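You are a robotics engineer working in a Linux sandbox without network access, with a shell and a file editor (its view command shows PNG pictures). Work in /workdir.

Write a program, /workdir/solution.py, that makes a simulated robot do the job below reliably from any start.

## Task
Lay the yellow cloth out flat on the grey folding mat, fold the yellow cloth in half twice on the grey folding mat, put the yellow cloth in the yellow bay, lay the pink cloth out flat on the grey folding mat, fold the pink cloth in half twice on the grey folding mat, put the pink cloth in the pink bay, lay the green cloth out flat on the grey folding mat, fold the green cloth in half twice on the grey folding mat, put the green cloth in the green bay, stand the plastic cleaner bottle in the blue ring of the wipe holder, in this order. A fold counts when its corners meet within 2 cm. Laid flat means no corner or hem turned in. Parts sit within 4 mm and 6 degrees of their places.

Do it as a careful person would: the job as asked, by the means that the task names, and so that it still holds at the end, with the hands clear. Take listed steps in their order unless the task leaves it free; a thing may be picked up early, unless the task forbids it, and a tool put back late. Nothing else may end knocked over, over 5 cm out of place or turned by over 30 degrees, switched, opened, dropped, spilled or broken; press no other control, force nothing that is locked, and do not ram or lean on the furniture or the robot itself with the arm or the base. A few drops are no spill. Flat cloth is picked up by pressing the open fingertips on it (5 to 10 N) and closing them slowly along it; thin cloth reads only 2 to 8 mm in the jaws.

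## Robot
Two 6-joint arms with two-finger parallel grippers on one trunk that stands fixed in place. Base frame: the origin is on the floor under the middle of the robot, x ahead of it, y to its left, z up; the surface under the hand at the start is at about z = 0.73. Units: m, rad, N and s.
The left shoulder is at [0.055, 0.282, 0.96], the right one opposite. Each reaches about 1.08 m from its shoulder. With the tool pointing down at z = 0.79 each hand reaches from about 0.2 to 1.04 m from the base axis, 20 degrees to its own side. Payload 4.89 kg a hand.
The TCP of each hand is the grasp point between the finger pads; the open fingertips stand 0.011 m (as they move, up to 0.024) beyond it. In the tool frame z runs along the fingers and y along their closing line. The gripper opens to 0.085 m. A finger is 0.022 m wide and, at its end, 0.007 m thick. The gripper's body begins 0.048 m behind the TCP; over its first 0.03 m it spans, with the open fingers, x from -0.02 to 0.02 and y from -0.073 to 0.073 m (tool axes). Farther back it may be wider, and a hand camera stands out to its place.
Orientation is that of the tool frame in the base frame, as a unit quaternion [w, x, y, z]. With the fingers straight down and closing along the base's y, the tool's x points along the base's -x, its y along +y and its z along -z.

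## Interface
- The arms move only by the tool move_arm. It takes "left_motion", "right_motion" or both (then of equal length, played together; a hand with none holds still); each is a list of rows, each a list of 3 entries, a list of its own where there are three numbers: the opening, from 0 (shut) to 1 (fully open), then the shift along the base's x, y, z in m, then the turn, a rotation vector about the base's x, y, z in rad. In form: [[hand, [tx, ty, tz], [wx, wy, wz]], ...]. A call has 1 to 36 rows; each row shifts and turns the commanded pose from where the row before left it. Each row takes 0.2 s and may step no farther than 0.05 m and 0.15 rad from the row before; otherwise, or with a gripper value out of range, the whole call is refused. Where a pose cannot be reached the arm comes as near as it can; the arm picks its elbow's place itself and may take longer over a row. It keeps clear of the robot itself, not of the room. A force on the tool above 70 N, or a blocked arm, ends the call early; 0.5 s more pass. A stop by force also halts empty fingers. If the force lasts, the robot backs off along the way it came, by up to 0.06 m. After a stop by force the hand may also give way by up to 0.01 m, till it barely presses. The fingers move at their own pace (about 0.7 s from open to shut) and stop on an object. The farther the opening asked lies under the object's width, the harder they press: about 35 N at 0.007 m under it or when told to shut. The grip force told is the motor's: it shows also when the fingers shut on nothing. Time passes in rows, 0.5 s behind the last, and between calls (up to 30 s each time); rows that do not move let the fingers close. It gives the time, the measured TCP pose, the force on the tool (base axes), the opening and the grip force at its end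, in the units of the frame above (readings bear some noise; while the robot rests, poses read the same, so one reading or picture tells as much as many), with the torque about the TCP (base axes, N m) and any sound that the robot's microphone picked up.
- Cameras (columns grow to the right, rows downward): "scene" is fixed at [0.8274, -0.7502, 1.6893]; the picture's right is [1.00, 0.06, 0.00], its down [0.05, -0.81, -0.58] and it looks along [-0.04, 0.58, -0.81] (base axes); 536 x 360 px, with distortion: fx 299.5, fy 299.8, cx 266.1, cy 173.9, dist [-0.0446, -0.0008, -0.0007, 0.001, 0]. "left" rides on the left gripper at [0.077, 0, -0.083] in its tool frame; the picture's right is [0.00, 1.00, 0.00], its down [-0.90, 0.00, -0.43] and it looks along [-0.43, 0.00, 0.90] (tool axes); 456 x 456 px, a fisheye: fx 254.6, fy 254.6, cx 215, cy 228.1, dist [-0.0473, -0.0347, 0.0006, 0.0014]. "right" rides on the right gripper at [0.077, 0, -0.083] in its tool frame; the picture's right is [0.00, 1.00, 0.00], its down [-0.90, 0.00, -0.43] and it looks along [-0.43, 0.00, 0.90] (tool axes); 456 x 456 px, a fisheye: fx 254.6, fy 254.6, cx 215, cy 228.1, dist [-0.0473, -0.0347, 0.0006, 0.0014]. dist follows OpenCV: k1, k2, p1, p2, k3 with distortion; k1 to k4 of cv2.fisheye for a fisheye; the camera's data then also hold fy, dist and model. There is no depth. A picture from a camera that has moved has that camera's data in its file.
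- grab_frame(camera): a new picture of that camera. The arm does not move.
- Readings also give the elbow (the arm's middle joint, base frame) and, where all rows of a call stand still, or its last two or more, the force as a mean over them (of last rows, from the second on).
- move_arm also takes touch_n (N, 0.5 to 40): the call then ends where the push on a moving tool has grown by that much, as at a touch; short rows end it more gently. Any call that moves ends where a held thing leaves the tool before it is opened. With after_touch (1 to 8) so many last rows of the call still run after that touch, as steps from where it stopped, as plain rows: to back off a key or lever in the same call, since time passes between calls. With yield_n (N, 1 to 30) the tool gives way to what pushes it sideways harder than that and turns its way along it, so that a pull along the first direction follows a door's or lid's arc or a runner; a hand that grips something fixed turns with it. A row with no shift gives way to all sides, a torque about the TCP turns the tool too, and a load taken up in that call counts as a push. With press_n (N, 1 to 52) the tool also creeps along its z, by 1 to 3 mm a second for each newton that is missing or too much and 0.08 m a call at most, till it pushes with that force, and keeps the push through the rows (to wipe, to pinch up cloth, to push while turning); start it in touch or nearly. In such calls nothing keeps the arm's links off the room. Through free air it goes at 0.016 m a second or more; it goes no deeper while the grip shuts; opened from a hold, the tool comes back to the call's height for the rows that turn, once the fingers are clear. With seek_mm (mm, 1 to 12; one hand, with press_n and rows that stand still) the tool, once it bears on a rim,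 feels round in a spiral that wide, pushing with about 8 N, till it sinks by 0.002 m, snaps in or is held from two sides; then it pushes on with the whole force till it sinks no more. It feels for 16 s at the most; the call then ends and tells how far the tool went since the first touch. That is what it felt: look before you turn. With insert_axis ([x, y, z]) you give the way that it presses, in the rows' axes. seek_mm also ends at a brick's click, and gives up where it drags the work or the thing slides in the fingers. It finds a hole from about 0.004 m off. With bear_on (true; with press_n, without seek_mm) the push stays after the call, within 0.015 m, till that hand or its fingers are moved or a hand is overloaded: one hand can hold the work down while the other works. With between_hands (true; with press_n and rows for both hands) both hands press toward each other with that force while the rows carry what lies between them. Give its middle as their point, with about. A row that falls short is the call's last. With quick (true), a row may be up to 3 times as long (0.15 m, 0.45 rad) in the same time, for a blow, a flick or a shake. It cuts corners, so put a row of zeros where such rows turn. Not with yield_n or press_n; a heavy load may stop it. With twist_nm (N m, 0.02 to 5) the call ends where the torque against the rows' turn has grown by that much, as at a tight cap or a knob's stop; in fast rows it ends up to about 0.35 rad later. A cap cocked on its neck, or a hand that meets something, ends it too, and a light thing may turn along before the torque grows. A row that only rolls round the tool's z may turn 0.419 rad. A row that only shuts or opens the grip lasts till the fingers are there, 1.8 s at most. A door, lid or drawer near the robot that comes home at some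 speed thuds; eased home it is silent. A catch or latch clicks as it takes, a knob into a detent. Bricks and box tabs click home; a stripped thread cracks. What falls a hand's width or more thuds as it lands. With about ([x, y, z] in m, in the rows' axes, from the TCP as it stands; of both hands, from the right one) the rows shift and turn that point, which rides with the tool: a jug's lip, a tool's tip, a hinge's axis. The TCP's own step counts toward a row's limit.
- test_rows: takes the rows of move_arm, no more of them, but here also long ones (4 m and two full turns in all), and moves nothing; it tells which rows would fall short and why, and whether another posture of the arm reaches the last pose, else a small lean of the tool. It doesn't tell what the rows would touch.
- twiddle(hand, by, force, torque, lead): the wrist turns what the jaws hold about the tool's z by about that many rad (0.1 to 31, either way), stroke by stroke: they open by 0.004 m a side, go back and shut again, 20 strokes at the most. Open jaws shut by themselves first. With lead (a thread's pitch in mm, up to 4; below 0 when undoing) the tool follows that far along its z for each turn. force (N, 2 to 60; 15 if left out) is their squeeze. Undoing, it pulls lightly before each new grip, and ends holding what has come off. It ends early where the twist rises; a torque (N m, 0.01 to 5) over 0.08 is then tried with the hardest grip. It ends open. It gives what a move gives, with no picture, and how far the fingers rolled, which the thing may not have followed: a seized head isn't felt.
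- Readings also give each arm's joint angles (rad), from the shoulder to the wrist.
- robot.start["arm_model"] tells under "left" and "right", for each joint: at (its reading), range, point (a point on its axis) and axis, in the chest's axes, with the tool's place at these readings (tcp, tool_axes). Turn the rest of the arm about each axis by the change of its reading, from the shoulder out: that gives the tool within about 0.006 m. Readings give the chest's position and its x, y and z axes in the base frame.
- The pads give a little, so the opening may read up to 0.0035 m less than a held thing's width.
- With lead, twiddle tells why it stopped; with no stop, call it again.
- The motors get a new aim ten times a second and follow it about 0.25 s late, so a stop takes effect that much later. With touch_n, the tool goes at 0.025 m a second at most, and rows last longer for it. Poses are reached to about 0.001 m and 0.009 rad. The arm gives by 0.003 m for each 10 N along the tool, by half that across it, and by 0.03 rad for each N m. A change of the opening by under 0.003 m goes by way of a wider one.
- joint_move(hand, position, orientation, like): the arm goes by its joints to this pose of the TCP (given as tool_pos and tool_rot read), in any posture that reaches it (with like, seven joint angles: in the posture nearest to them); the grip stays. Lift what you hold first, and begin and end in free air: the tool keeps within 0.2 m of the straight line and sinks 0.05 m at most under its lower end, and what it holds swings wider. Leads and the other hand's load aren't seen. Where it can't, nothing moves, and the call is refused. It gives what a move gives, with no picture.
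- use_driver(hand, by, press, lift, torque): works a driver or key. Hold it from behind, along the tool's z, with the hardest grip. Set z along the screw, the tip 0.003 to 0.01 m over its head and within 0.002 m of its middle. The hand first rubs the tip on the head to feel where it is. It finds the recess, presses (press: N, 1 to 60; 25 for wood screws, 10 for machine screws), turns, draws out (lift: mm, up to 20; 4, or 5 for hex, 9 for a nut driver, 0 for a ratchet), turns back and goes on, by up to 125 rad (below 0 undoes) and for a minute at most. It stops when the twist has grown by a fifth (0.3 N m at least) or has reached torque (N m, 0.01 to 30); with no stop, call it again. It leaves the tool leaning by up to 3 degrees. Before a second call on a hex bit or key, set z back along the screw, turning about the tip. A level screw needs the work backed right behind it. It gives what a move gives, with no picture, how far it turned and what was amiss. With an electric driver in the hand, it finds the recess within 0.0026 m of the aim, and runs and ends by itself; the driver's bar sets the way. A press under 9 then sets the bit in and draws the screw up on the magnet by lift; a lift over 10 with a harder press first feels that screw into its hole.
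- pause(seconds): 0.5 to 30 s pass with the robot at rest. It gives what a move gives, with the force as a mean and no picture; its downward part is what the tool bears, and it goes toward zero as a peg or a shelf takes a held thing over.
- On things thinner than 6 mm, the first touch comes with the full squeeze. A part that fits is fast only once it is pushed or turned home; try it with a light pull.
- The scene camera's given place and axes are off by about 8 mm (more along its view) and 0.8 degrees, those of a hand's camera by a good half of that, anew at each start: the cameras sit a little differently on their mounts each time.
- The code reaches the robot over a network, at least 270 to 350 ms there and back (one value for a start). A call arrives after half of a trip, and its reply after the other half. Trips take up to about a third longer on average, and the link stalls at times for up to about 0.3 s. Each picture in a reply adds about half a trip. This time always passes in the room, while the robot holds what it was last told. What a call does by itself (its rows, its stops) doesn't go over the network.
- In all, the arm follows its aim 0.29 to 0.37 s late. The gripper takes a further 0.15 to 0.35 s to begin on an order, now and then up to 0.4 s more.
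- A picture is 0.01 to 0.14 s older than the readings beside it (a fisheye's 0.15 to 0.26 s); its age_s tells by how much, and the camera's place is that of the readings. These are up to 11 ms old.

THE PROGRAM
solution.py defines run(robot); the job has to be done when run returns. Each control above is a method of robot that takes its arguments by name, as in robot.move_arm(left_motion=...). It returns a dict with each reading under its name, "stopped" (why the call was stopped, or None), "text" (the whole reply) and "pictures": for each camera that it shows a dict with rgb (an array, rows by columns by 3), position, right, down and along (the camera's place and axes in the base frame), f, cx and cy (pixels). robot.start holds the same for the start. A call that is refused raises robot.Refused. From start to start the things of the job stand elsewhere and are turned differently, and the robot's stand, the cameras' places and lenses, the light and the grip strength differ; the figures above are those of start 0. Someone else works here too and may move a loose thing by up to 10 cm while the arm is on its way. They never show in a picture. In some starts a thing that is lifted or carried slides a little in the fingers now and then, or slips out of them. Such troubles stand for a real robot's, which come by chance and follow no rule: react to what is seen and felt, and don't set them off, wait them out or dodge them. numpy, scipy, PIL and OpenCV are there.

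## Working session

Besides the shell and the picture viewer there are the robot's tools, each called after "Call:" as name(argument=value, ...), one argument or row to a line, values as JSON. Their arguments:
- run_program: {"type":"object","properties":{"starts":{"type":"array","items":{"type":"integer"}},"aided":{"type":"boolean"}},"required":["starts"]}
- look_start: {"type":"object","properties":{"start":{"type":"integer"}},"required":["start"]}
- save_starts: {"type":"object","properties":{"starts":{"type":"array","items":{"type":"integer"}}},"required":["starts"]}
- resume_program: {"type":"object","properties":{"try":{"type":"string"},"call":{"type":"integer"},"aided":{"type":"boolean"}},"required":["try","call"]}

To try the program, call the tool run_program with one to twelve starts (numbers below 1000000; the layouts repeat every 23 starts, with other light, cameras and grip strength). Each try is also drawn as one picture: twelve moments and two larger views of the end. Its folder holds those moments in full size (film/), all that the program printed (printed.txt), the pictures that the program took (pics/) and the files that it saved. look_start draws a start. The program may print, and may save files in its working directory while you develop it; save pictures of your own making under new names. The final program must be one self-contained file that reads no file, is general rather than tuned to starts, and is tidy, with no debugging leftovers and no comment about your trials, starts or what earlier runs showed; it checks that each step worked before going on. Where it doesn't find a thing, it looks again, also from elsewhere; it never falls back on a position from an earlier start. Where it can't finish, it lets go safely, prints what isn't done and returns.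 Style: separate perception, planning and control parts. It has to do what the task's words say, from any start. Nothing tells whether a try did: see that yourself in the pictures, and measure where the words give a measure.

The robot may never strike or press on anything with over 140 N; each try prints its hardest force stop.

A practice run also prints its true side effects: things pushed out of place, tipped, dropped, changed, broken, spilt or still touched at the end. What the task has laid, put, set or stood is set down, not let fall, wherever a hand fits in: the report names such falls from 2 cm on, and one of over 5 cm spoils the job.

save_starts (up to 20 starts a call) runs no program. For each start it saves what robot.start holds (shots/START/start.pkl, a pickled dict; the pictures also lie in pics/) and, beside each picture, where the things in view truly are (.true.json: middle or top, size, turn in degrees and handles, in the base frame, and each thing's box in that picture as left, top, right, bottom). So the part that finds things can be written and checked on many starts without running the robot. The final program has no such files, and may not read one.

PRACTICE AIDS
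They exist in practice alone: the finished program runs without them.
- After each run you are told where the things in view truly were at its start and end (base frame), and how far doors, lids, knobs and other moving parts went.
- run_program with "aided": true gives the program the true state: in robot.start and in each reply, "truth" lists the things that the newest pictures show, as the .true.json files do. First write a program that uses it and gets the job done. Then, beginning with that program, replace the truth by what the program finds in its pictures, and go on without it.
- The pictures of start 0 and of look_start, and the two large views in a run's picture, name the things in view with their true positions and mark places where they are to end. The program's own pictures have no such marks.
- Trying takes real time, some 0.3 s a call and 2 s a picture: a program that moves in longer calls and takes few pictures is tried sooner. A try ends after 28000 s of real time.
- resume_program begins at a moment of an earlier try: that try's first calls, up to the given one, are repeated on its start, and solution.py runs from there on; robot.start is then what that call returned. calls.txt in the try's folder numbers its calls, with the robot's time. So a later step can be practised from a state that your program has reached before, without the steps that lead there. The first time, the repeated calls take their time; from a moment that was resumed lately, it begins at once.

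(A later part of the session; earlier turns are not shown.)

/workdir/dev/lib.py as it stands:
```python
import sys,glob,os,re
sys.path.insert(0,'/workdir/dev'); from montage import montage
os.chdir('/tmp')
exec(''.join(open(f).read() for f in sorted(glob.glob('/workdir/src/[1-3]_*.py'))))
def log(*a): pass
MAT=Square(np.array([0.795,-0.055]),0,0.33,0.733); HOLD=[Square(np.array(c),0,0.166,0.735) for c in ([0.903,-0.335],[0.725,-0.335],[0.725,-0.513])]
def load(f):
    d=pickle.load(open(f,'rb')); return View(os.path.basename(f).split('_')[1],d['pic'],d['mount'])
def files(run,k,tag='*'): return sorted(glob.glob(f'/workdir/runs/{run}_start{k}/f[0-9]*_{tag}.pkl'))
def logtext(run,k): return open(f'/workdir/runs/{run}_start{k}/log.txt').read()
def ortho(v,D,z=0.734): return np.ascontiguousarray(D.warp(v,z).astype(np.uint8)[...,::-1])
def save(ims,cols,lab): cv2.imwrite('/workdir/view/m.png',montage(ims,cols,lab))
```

View /workdir/view/m.png

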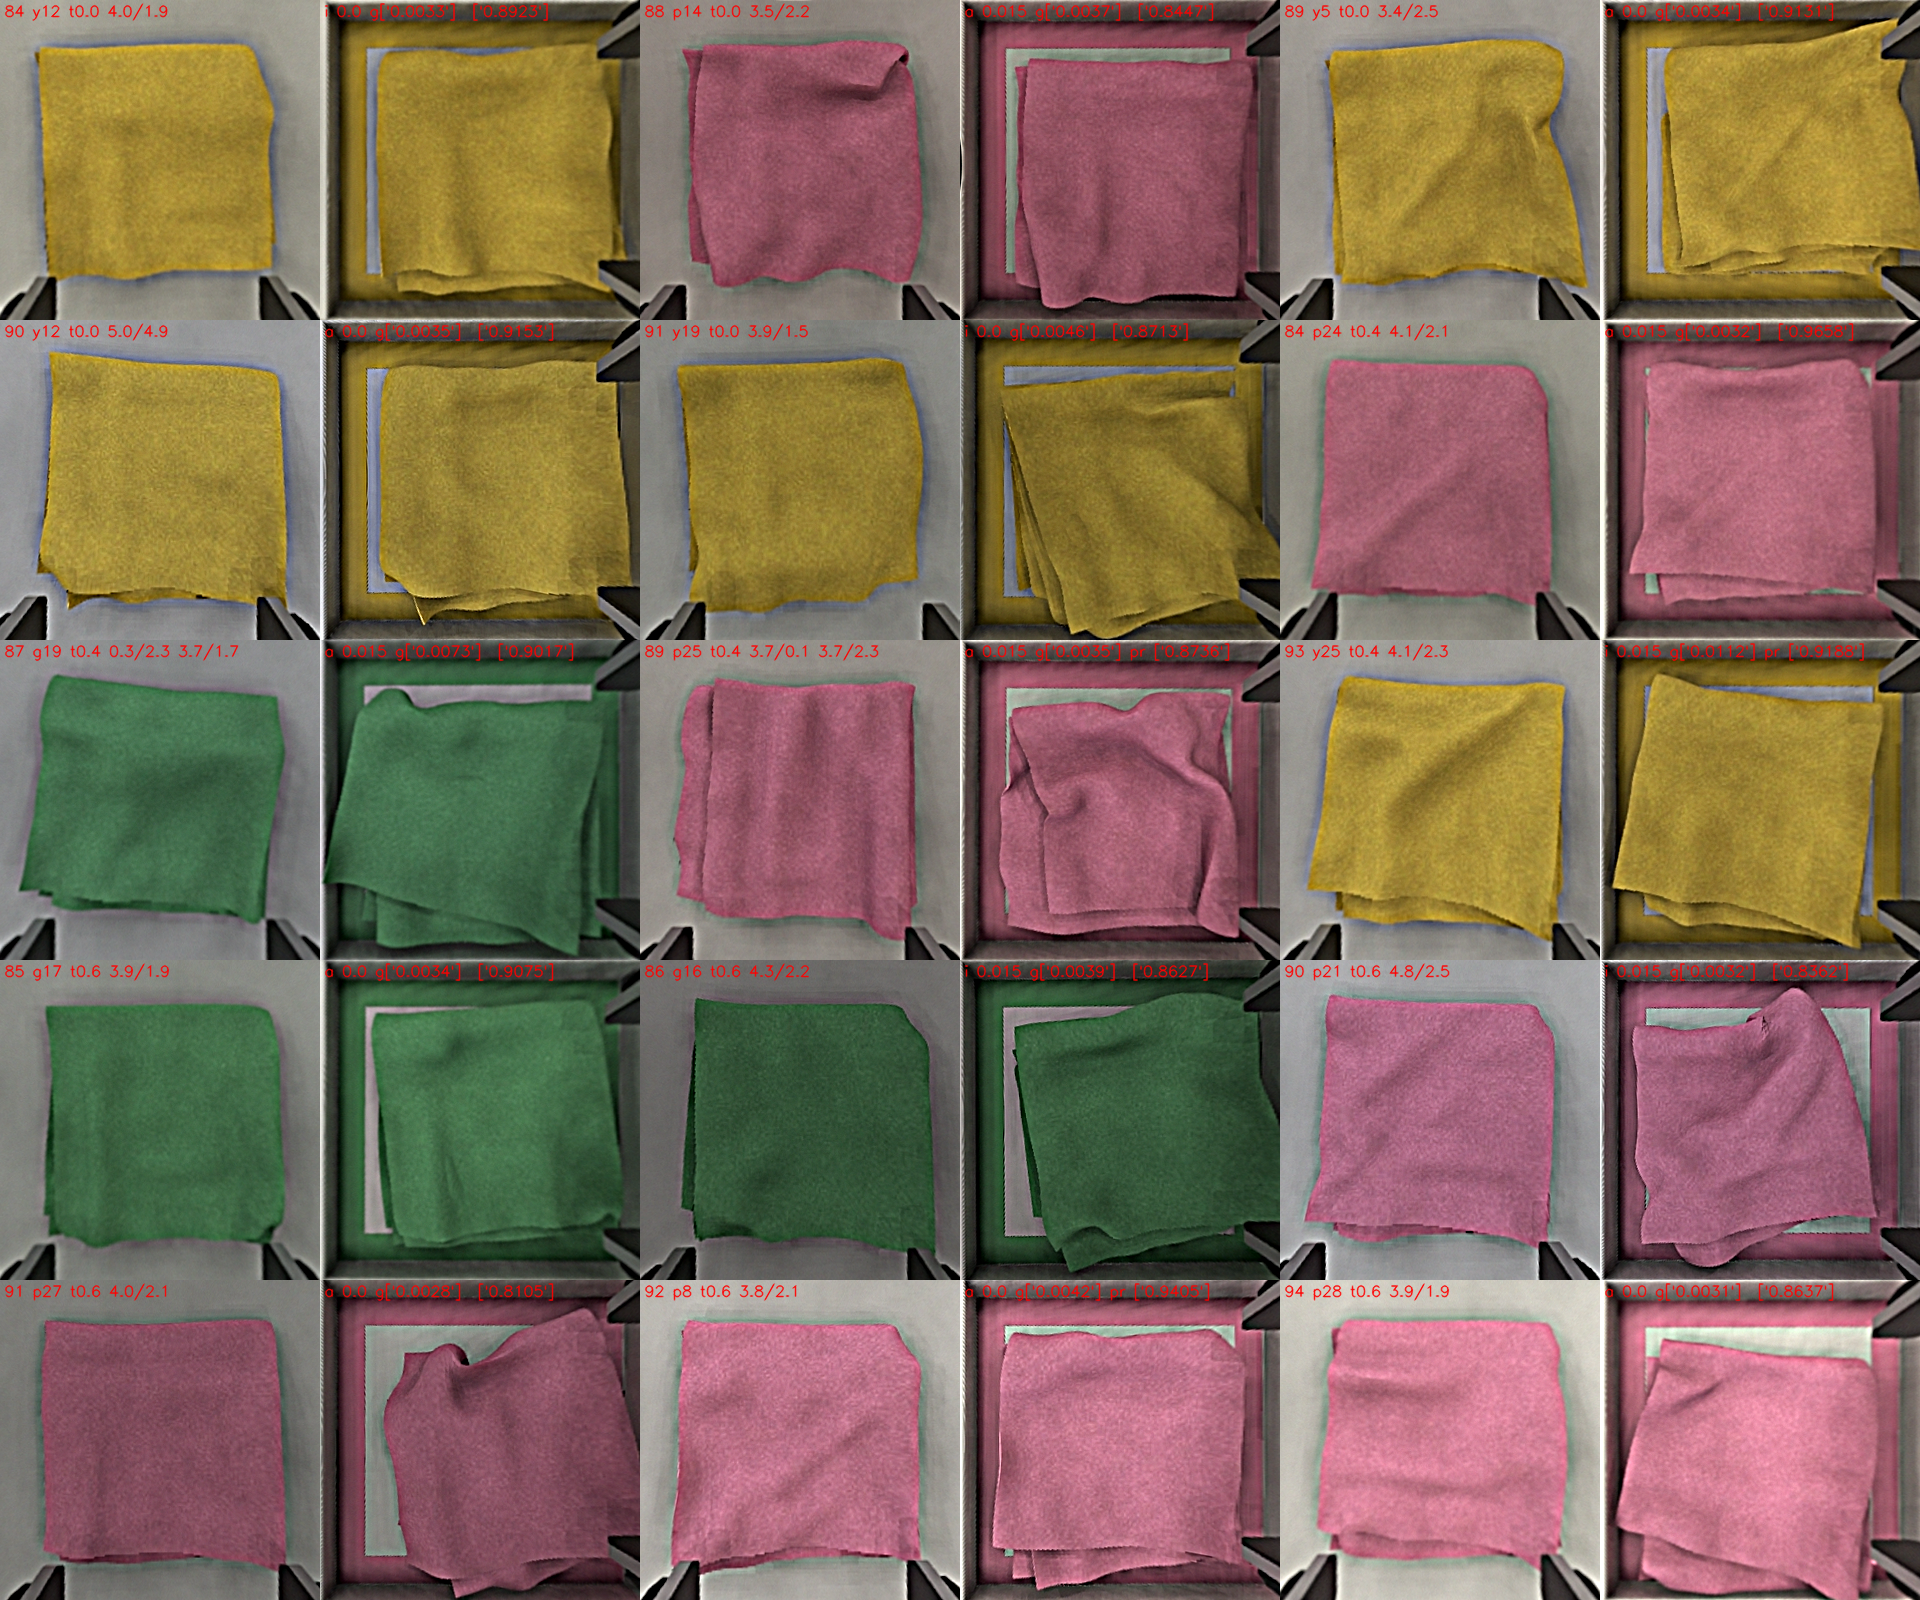

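```bash
cd /workdir
cat > dev/hv.py <<'EOF'
exec(open('/workdir/dev/lib.py').read())
ims=[];lab=[]
def sharp(g,a=1.2): g=g.astype(np.float32); return np.clip(g+a*(g-cv2.GaussianBlur(g,(0,0),5)),0,255).astype(np.uint8)
n=0
for d in sorted(glob.glob('/workdir/runs/015_start*')):
    k=d.split('start')[-1]
    for m in re.finditer(r'PRACTICE (\w+x[12]) ([A-H])',logtext('015',k)):
        tag=m.group(1)
        if m.group(2) not in 'ABG': continue
        F=[files('015',k,'right_s1'+tag),files('015',k,'left_s1'+tag),files('015',k,'left_s2'+tag),files('015',k,'left_s3'+tag)]
        if not all(F) or n>=6: continue
        n+=1
        for f in F:
            ims.append(cv2.resize(sharp(load(f[0]).rgb[::-1,::-1,::-1][0:300,40:440]),(440,330),interpolation=cv2.INTER_CUBIC)); lab.append(k+' '+tag+m.group(2))
save(ims,4,lab)
EOF
python3 dev/hv.py
```

```text
(no output)
```

View /workdir/view/m.png

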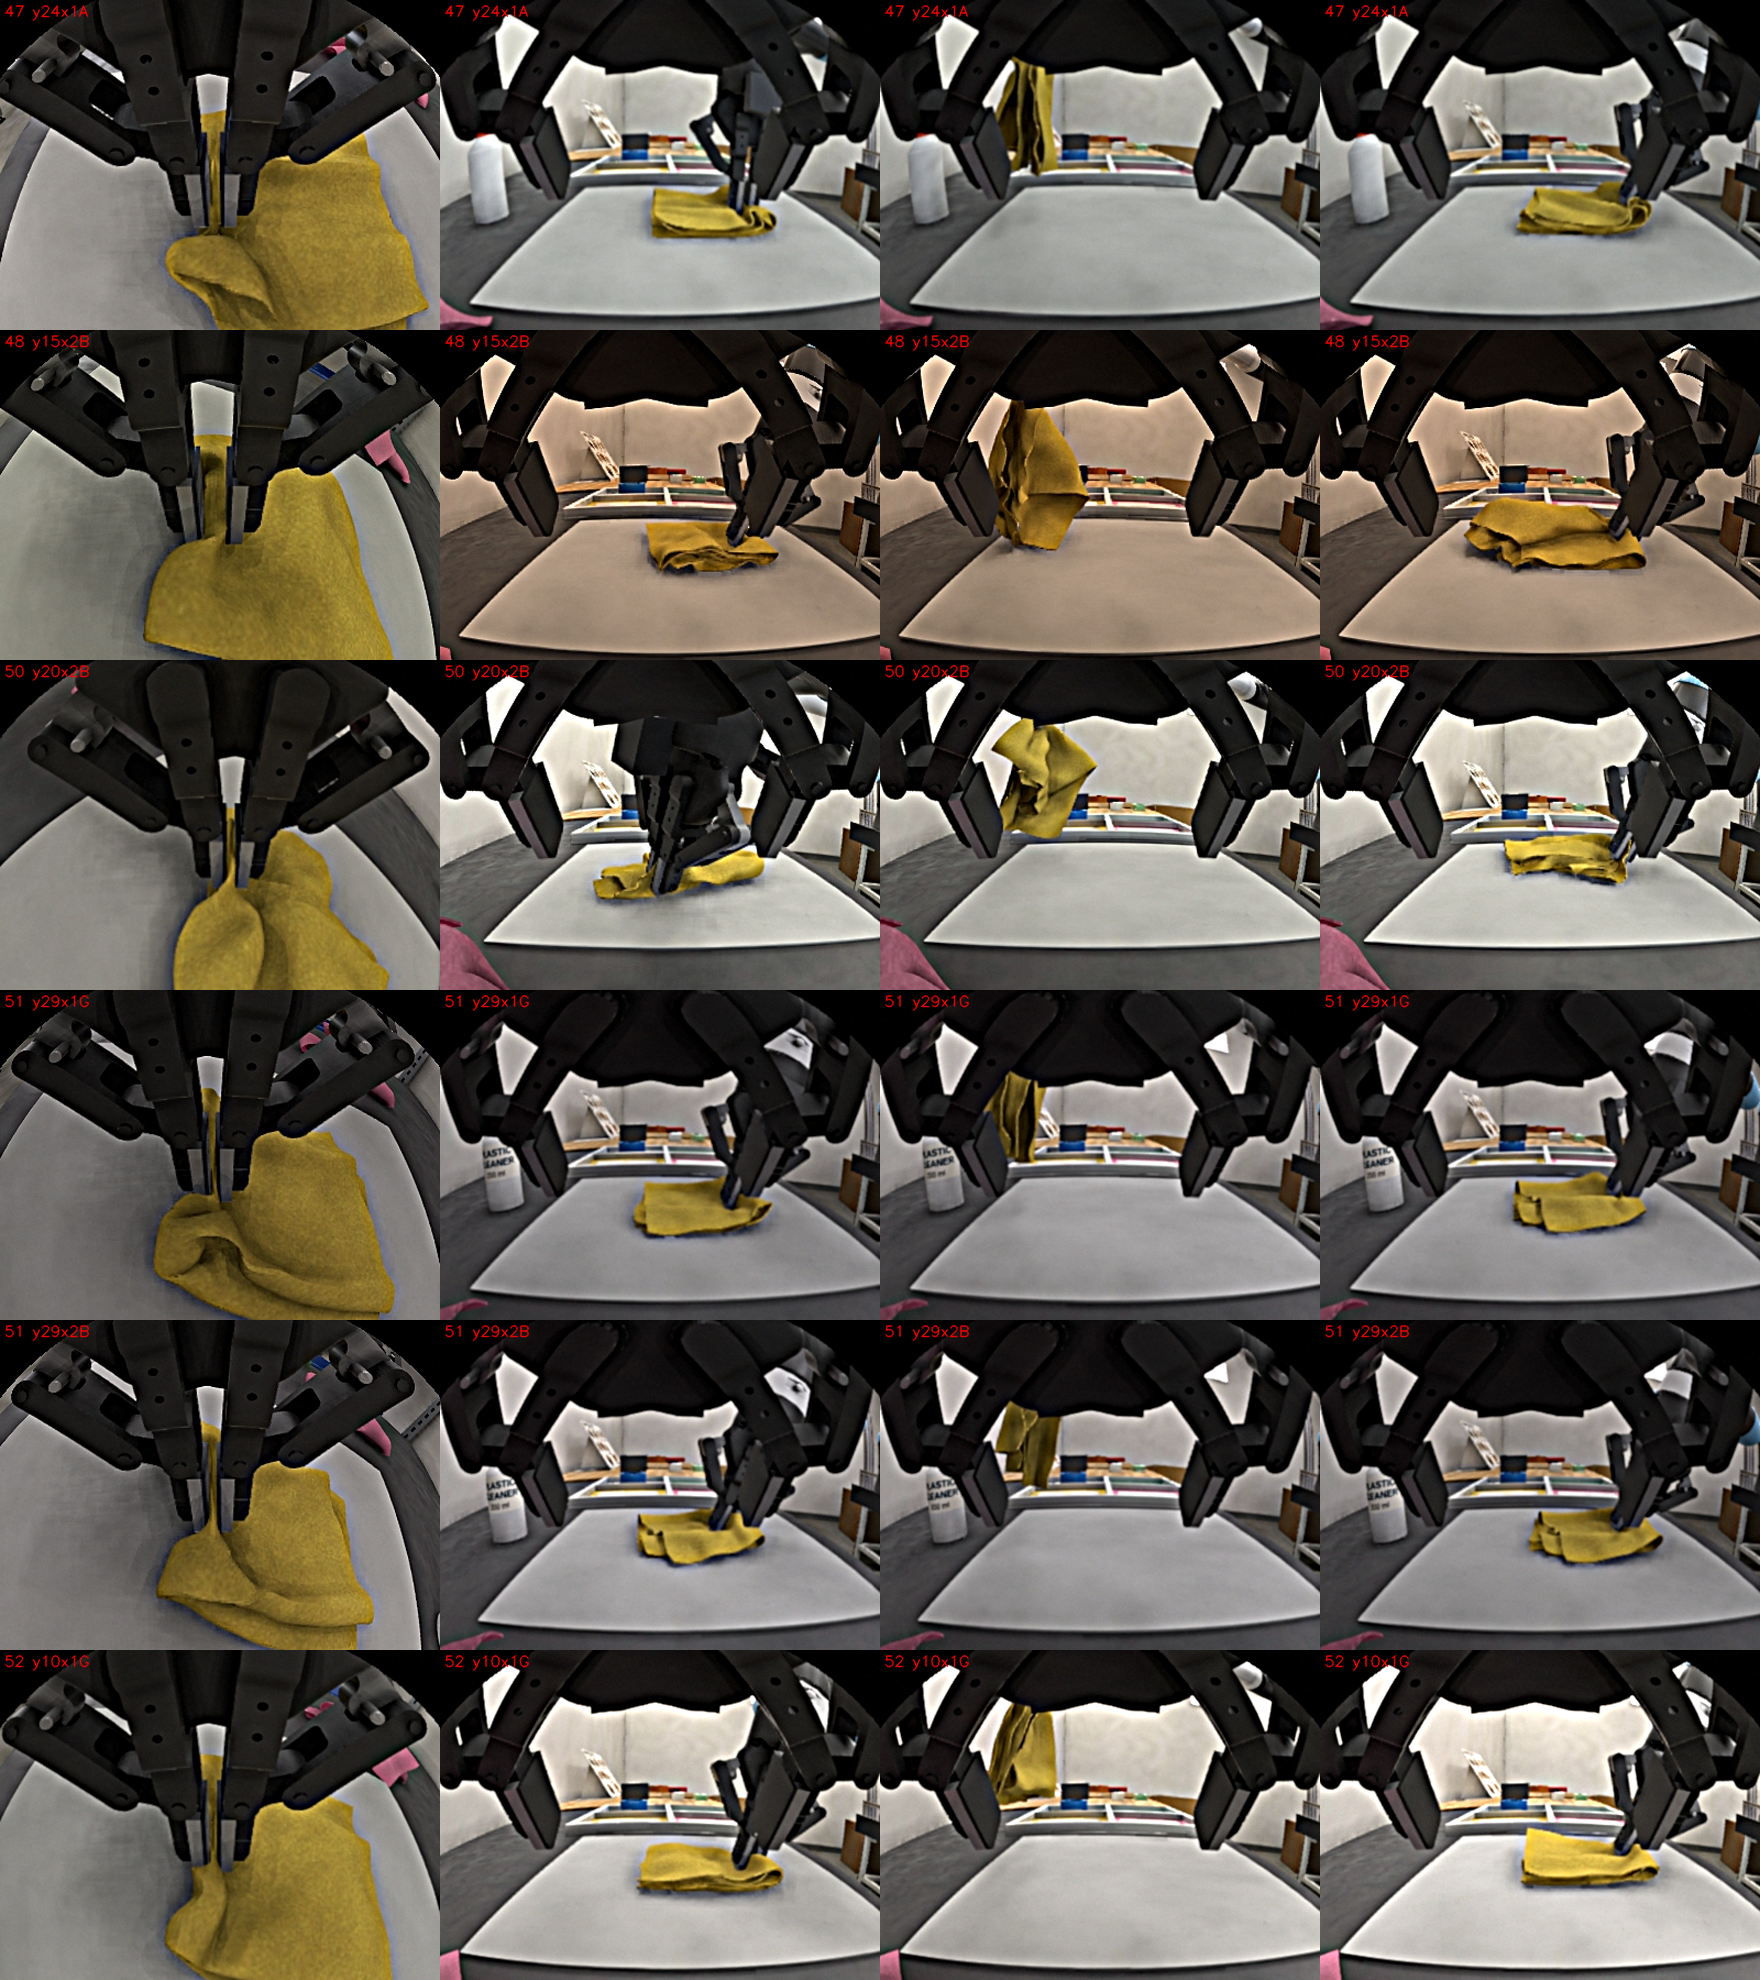

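```bash
cd /workdir; ls; ls dev src; wc -l src/*
```

```text
dev
pics
runs
shots
solution.py
src
src_016
src_017
start0
view
dev:
acts.py
ba.py
base.py
build.py
cal.py
cb.py
cm.py
cz.py
e1.py
e2.py
e3.py
e4.py
ears.py
ed.py
f2.py
f3.py
f4.py
f5.py
fm.py
folds.py
guard.py
gv.py
hv.py
lib.py
lib0.py
mock.py
montage.py
nf.py
nf2.py
ob.py
pa.py
pinches.py
pr.py
ps.py
pstat.py
pv.py
q.py
raw.py
rb.py
rb2.py
replan.py
seq.py
show.py
sl.py
st.py
sv.py
t1.py
t2.py
t3.py
t_cal.py
t_f2.py
t_flat.py
t_hold.py
t_rub.py
t_tips.py
teth.py
tv.py
tw.py
x10.py
x11.py
x12.py
x13.py
x14.py
x15.py
x16.py
x17.py
x18.py
x8.py
x9.py
xbuild.sh
xcommon.py
zoom.py

src:
1_common.py
2_perception.py
3_planning.py
4_control.py
   98 src/1_common.py
  616 src/2_perception.py
  715 src/3_planning.py
  454 src/4_control.py
 1883 total
```

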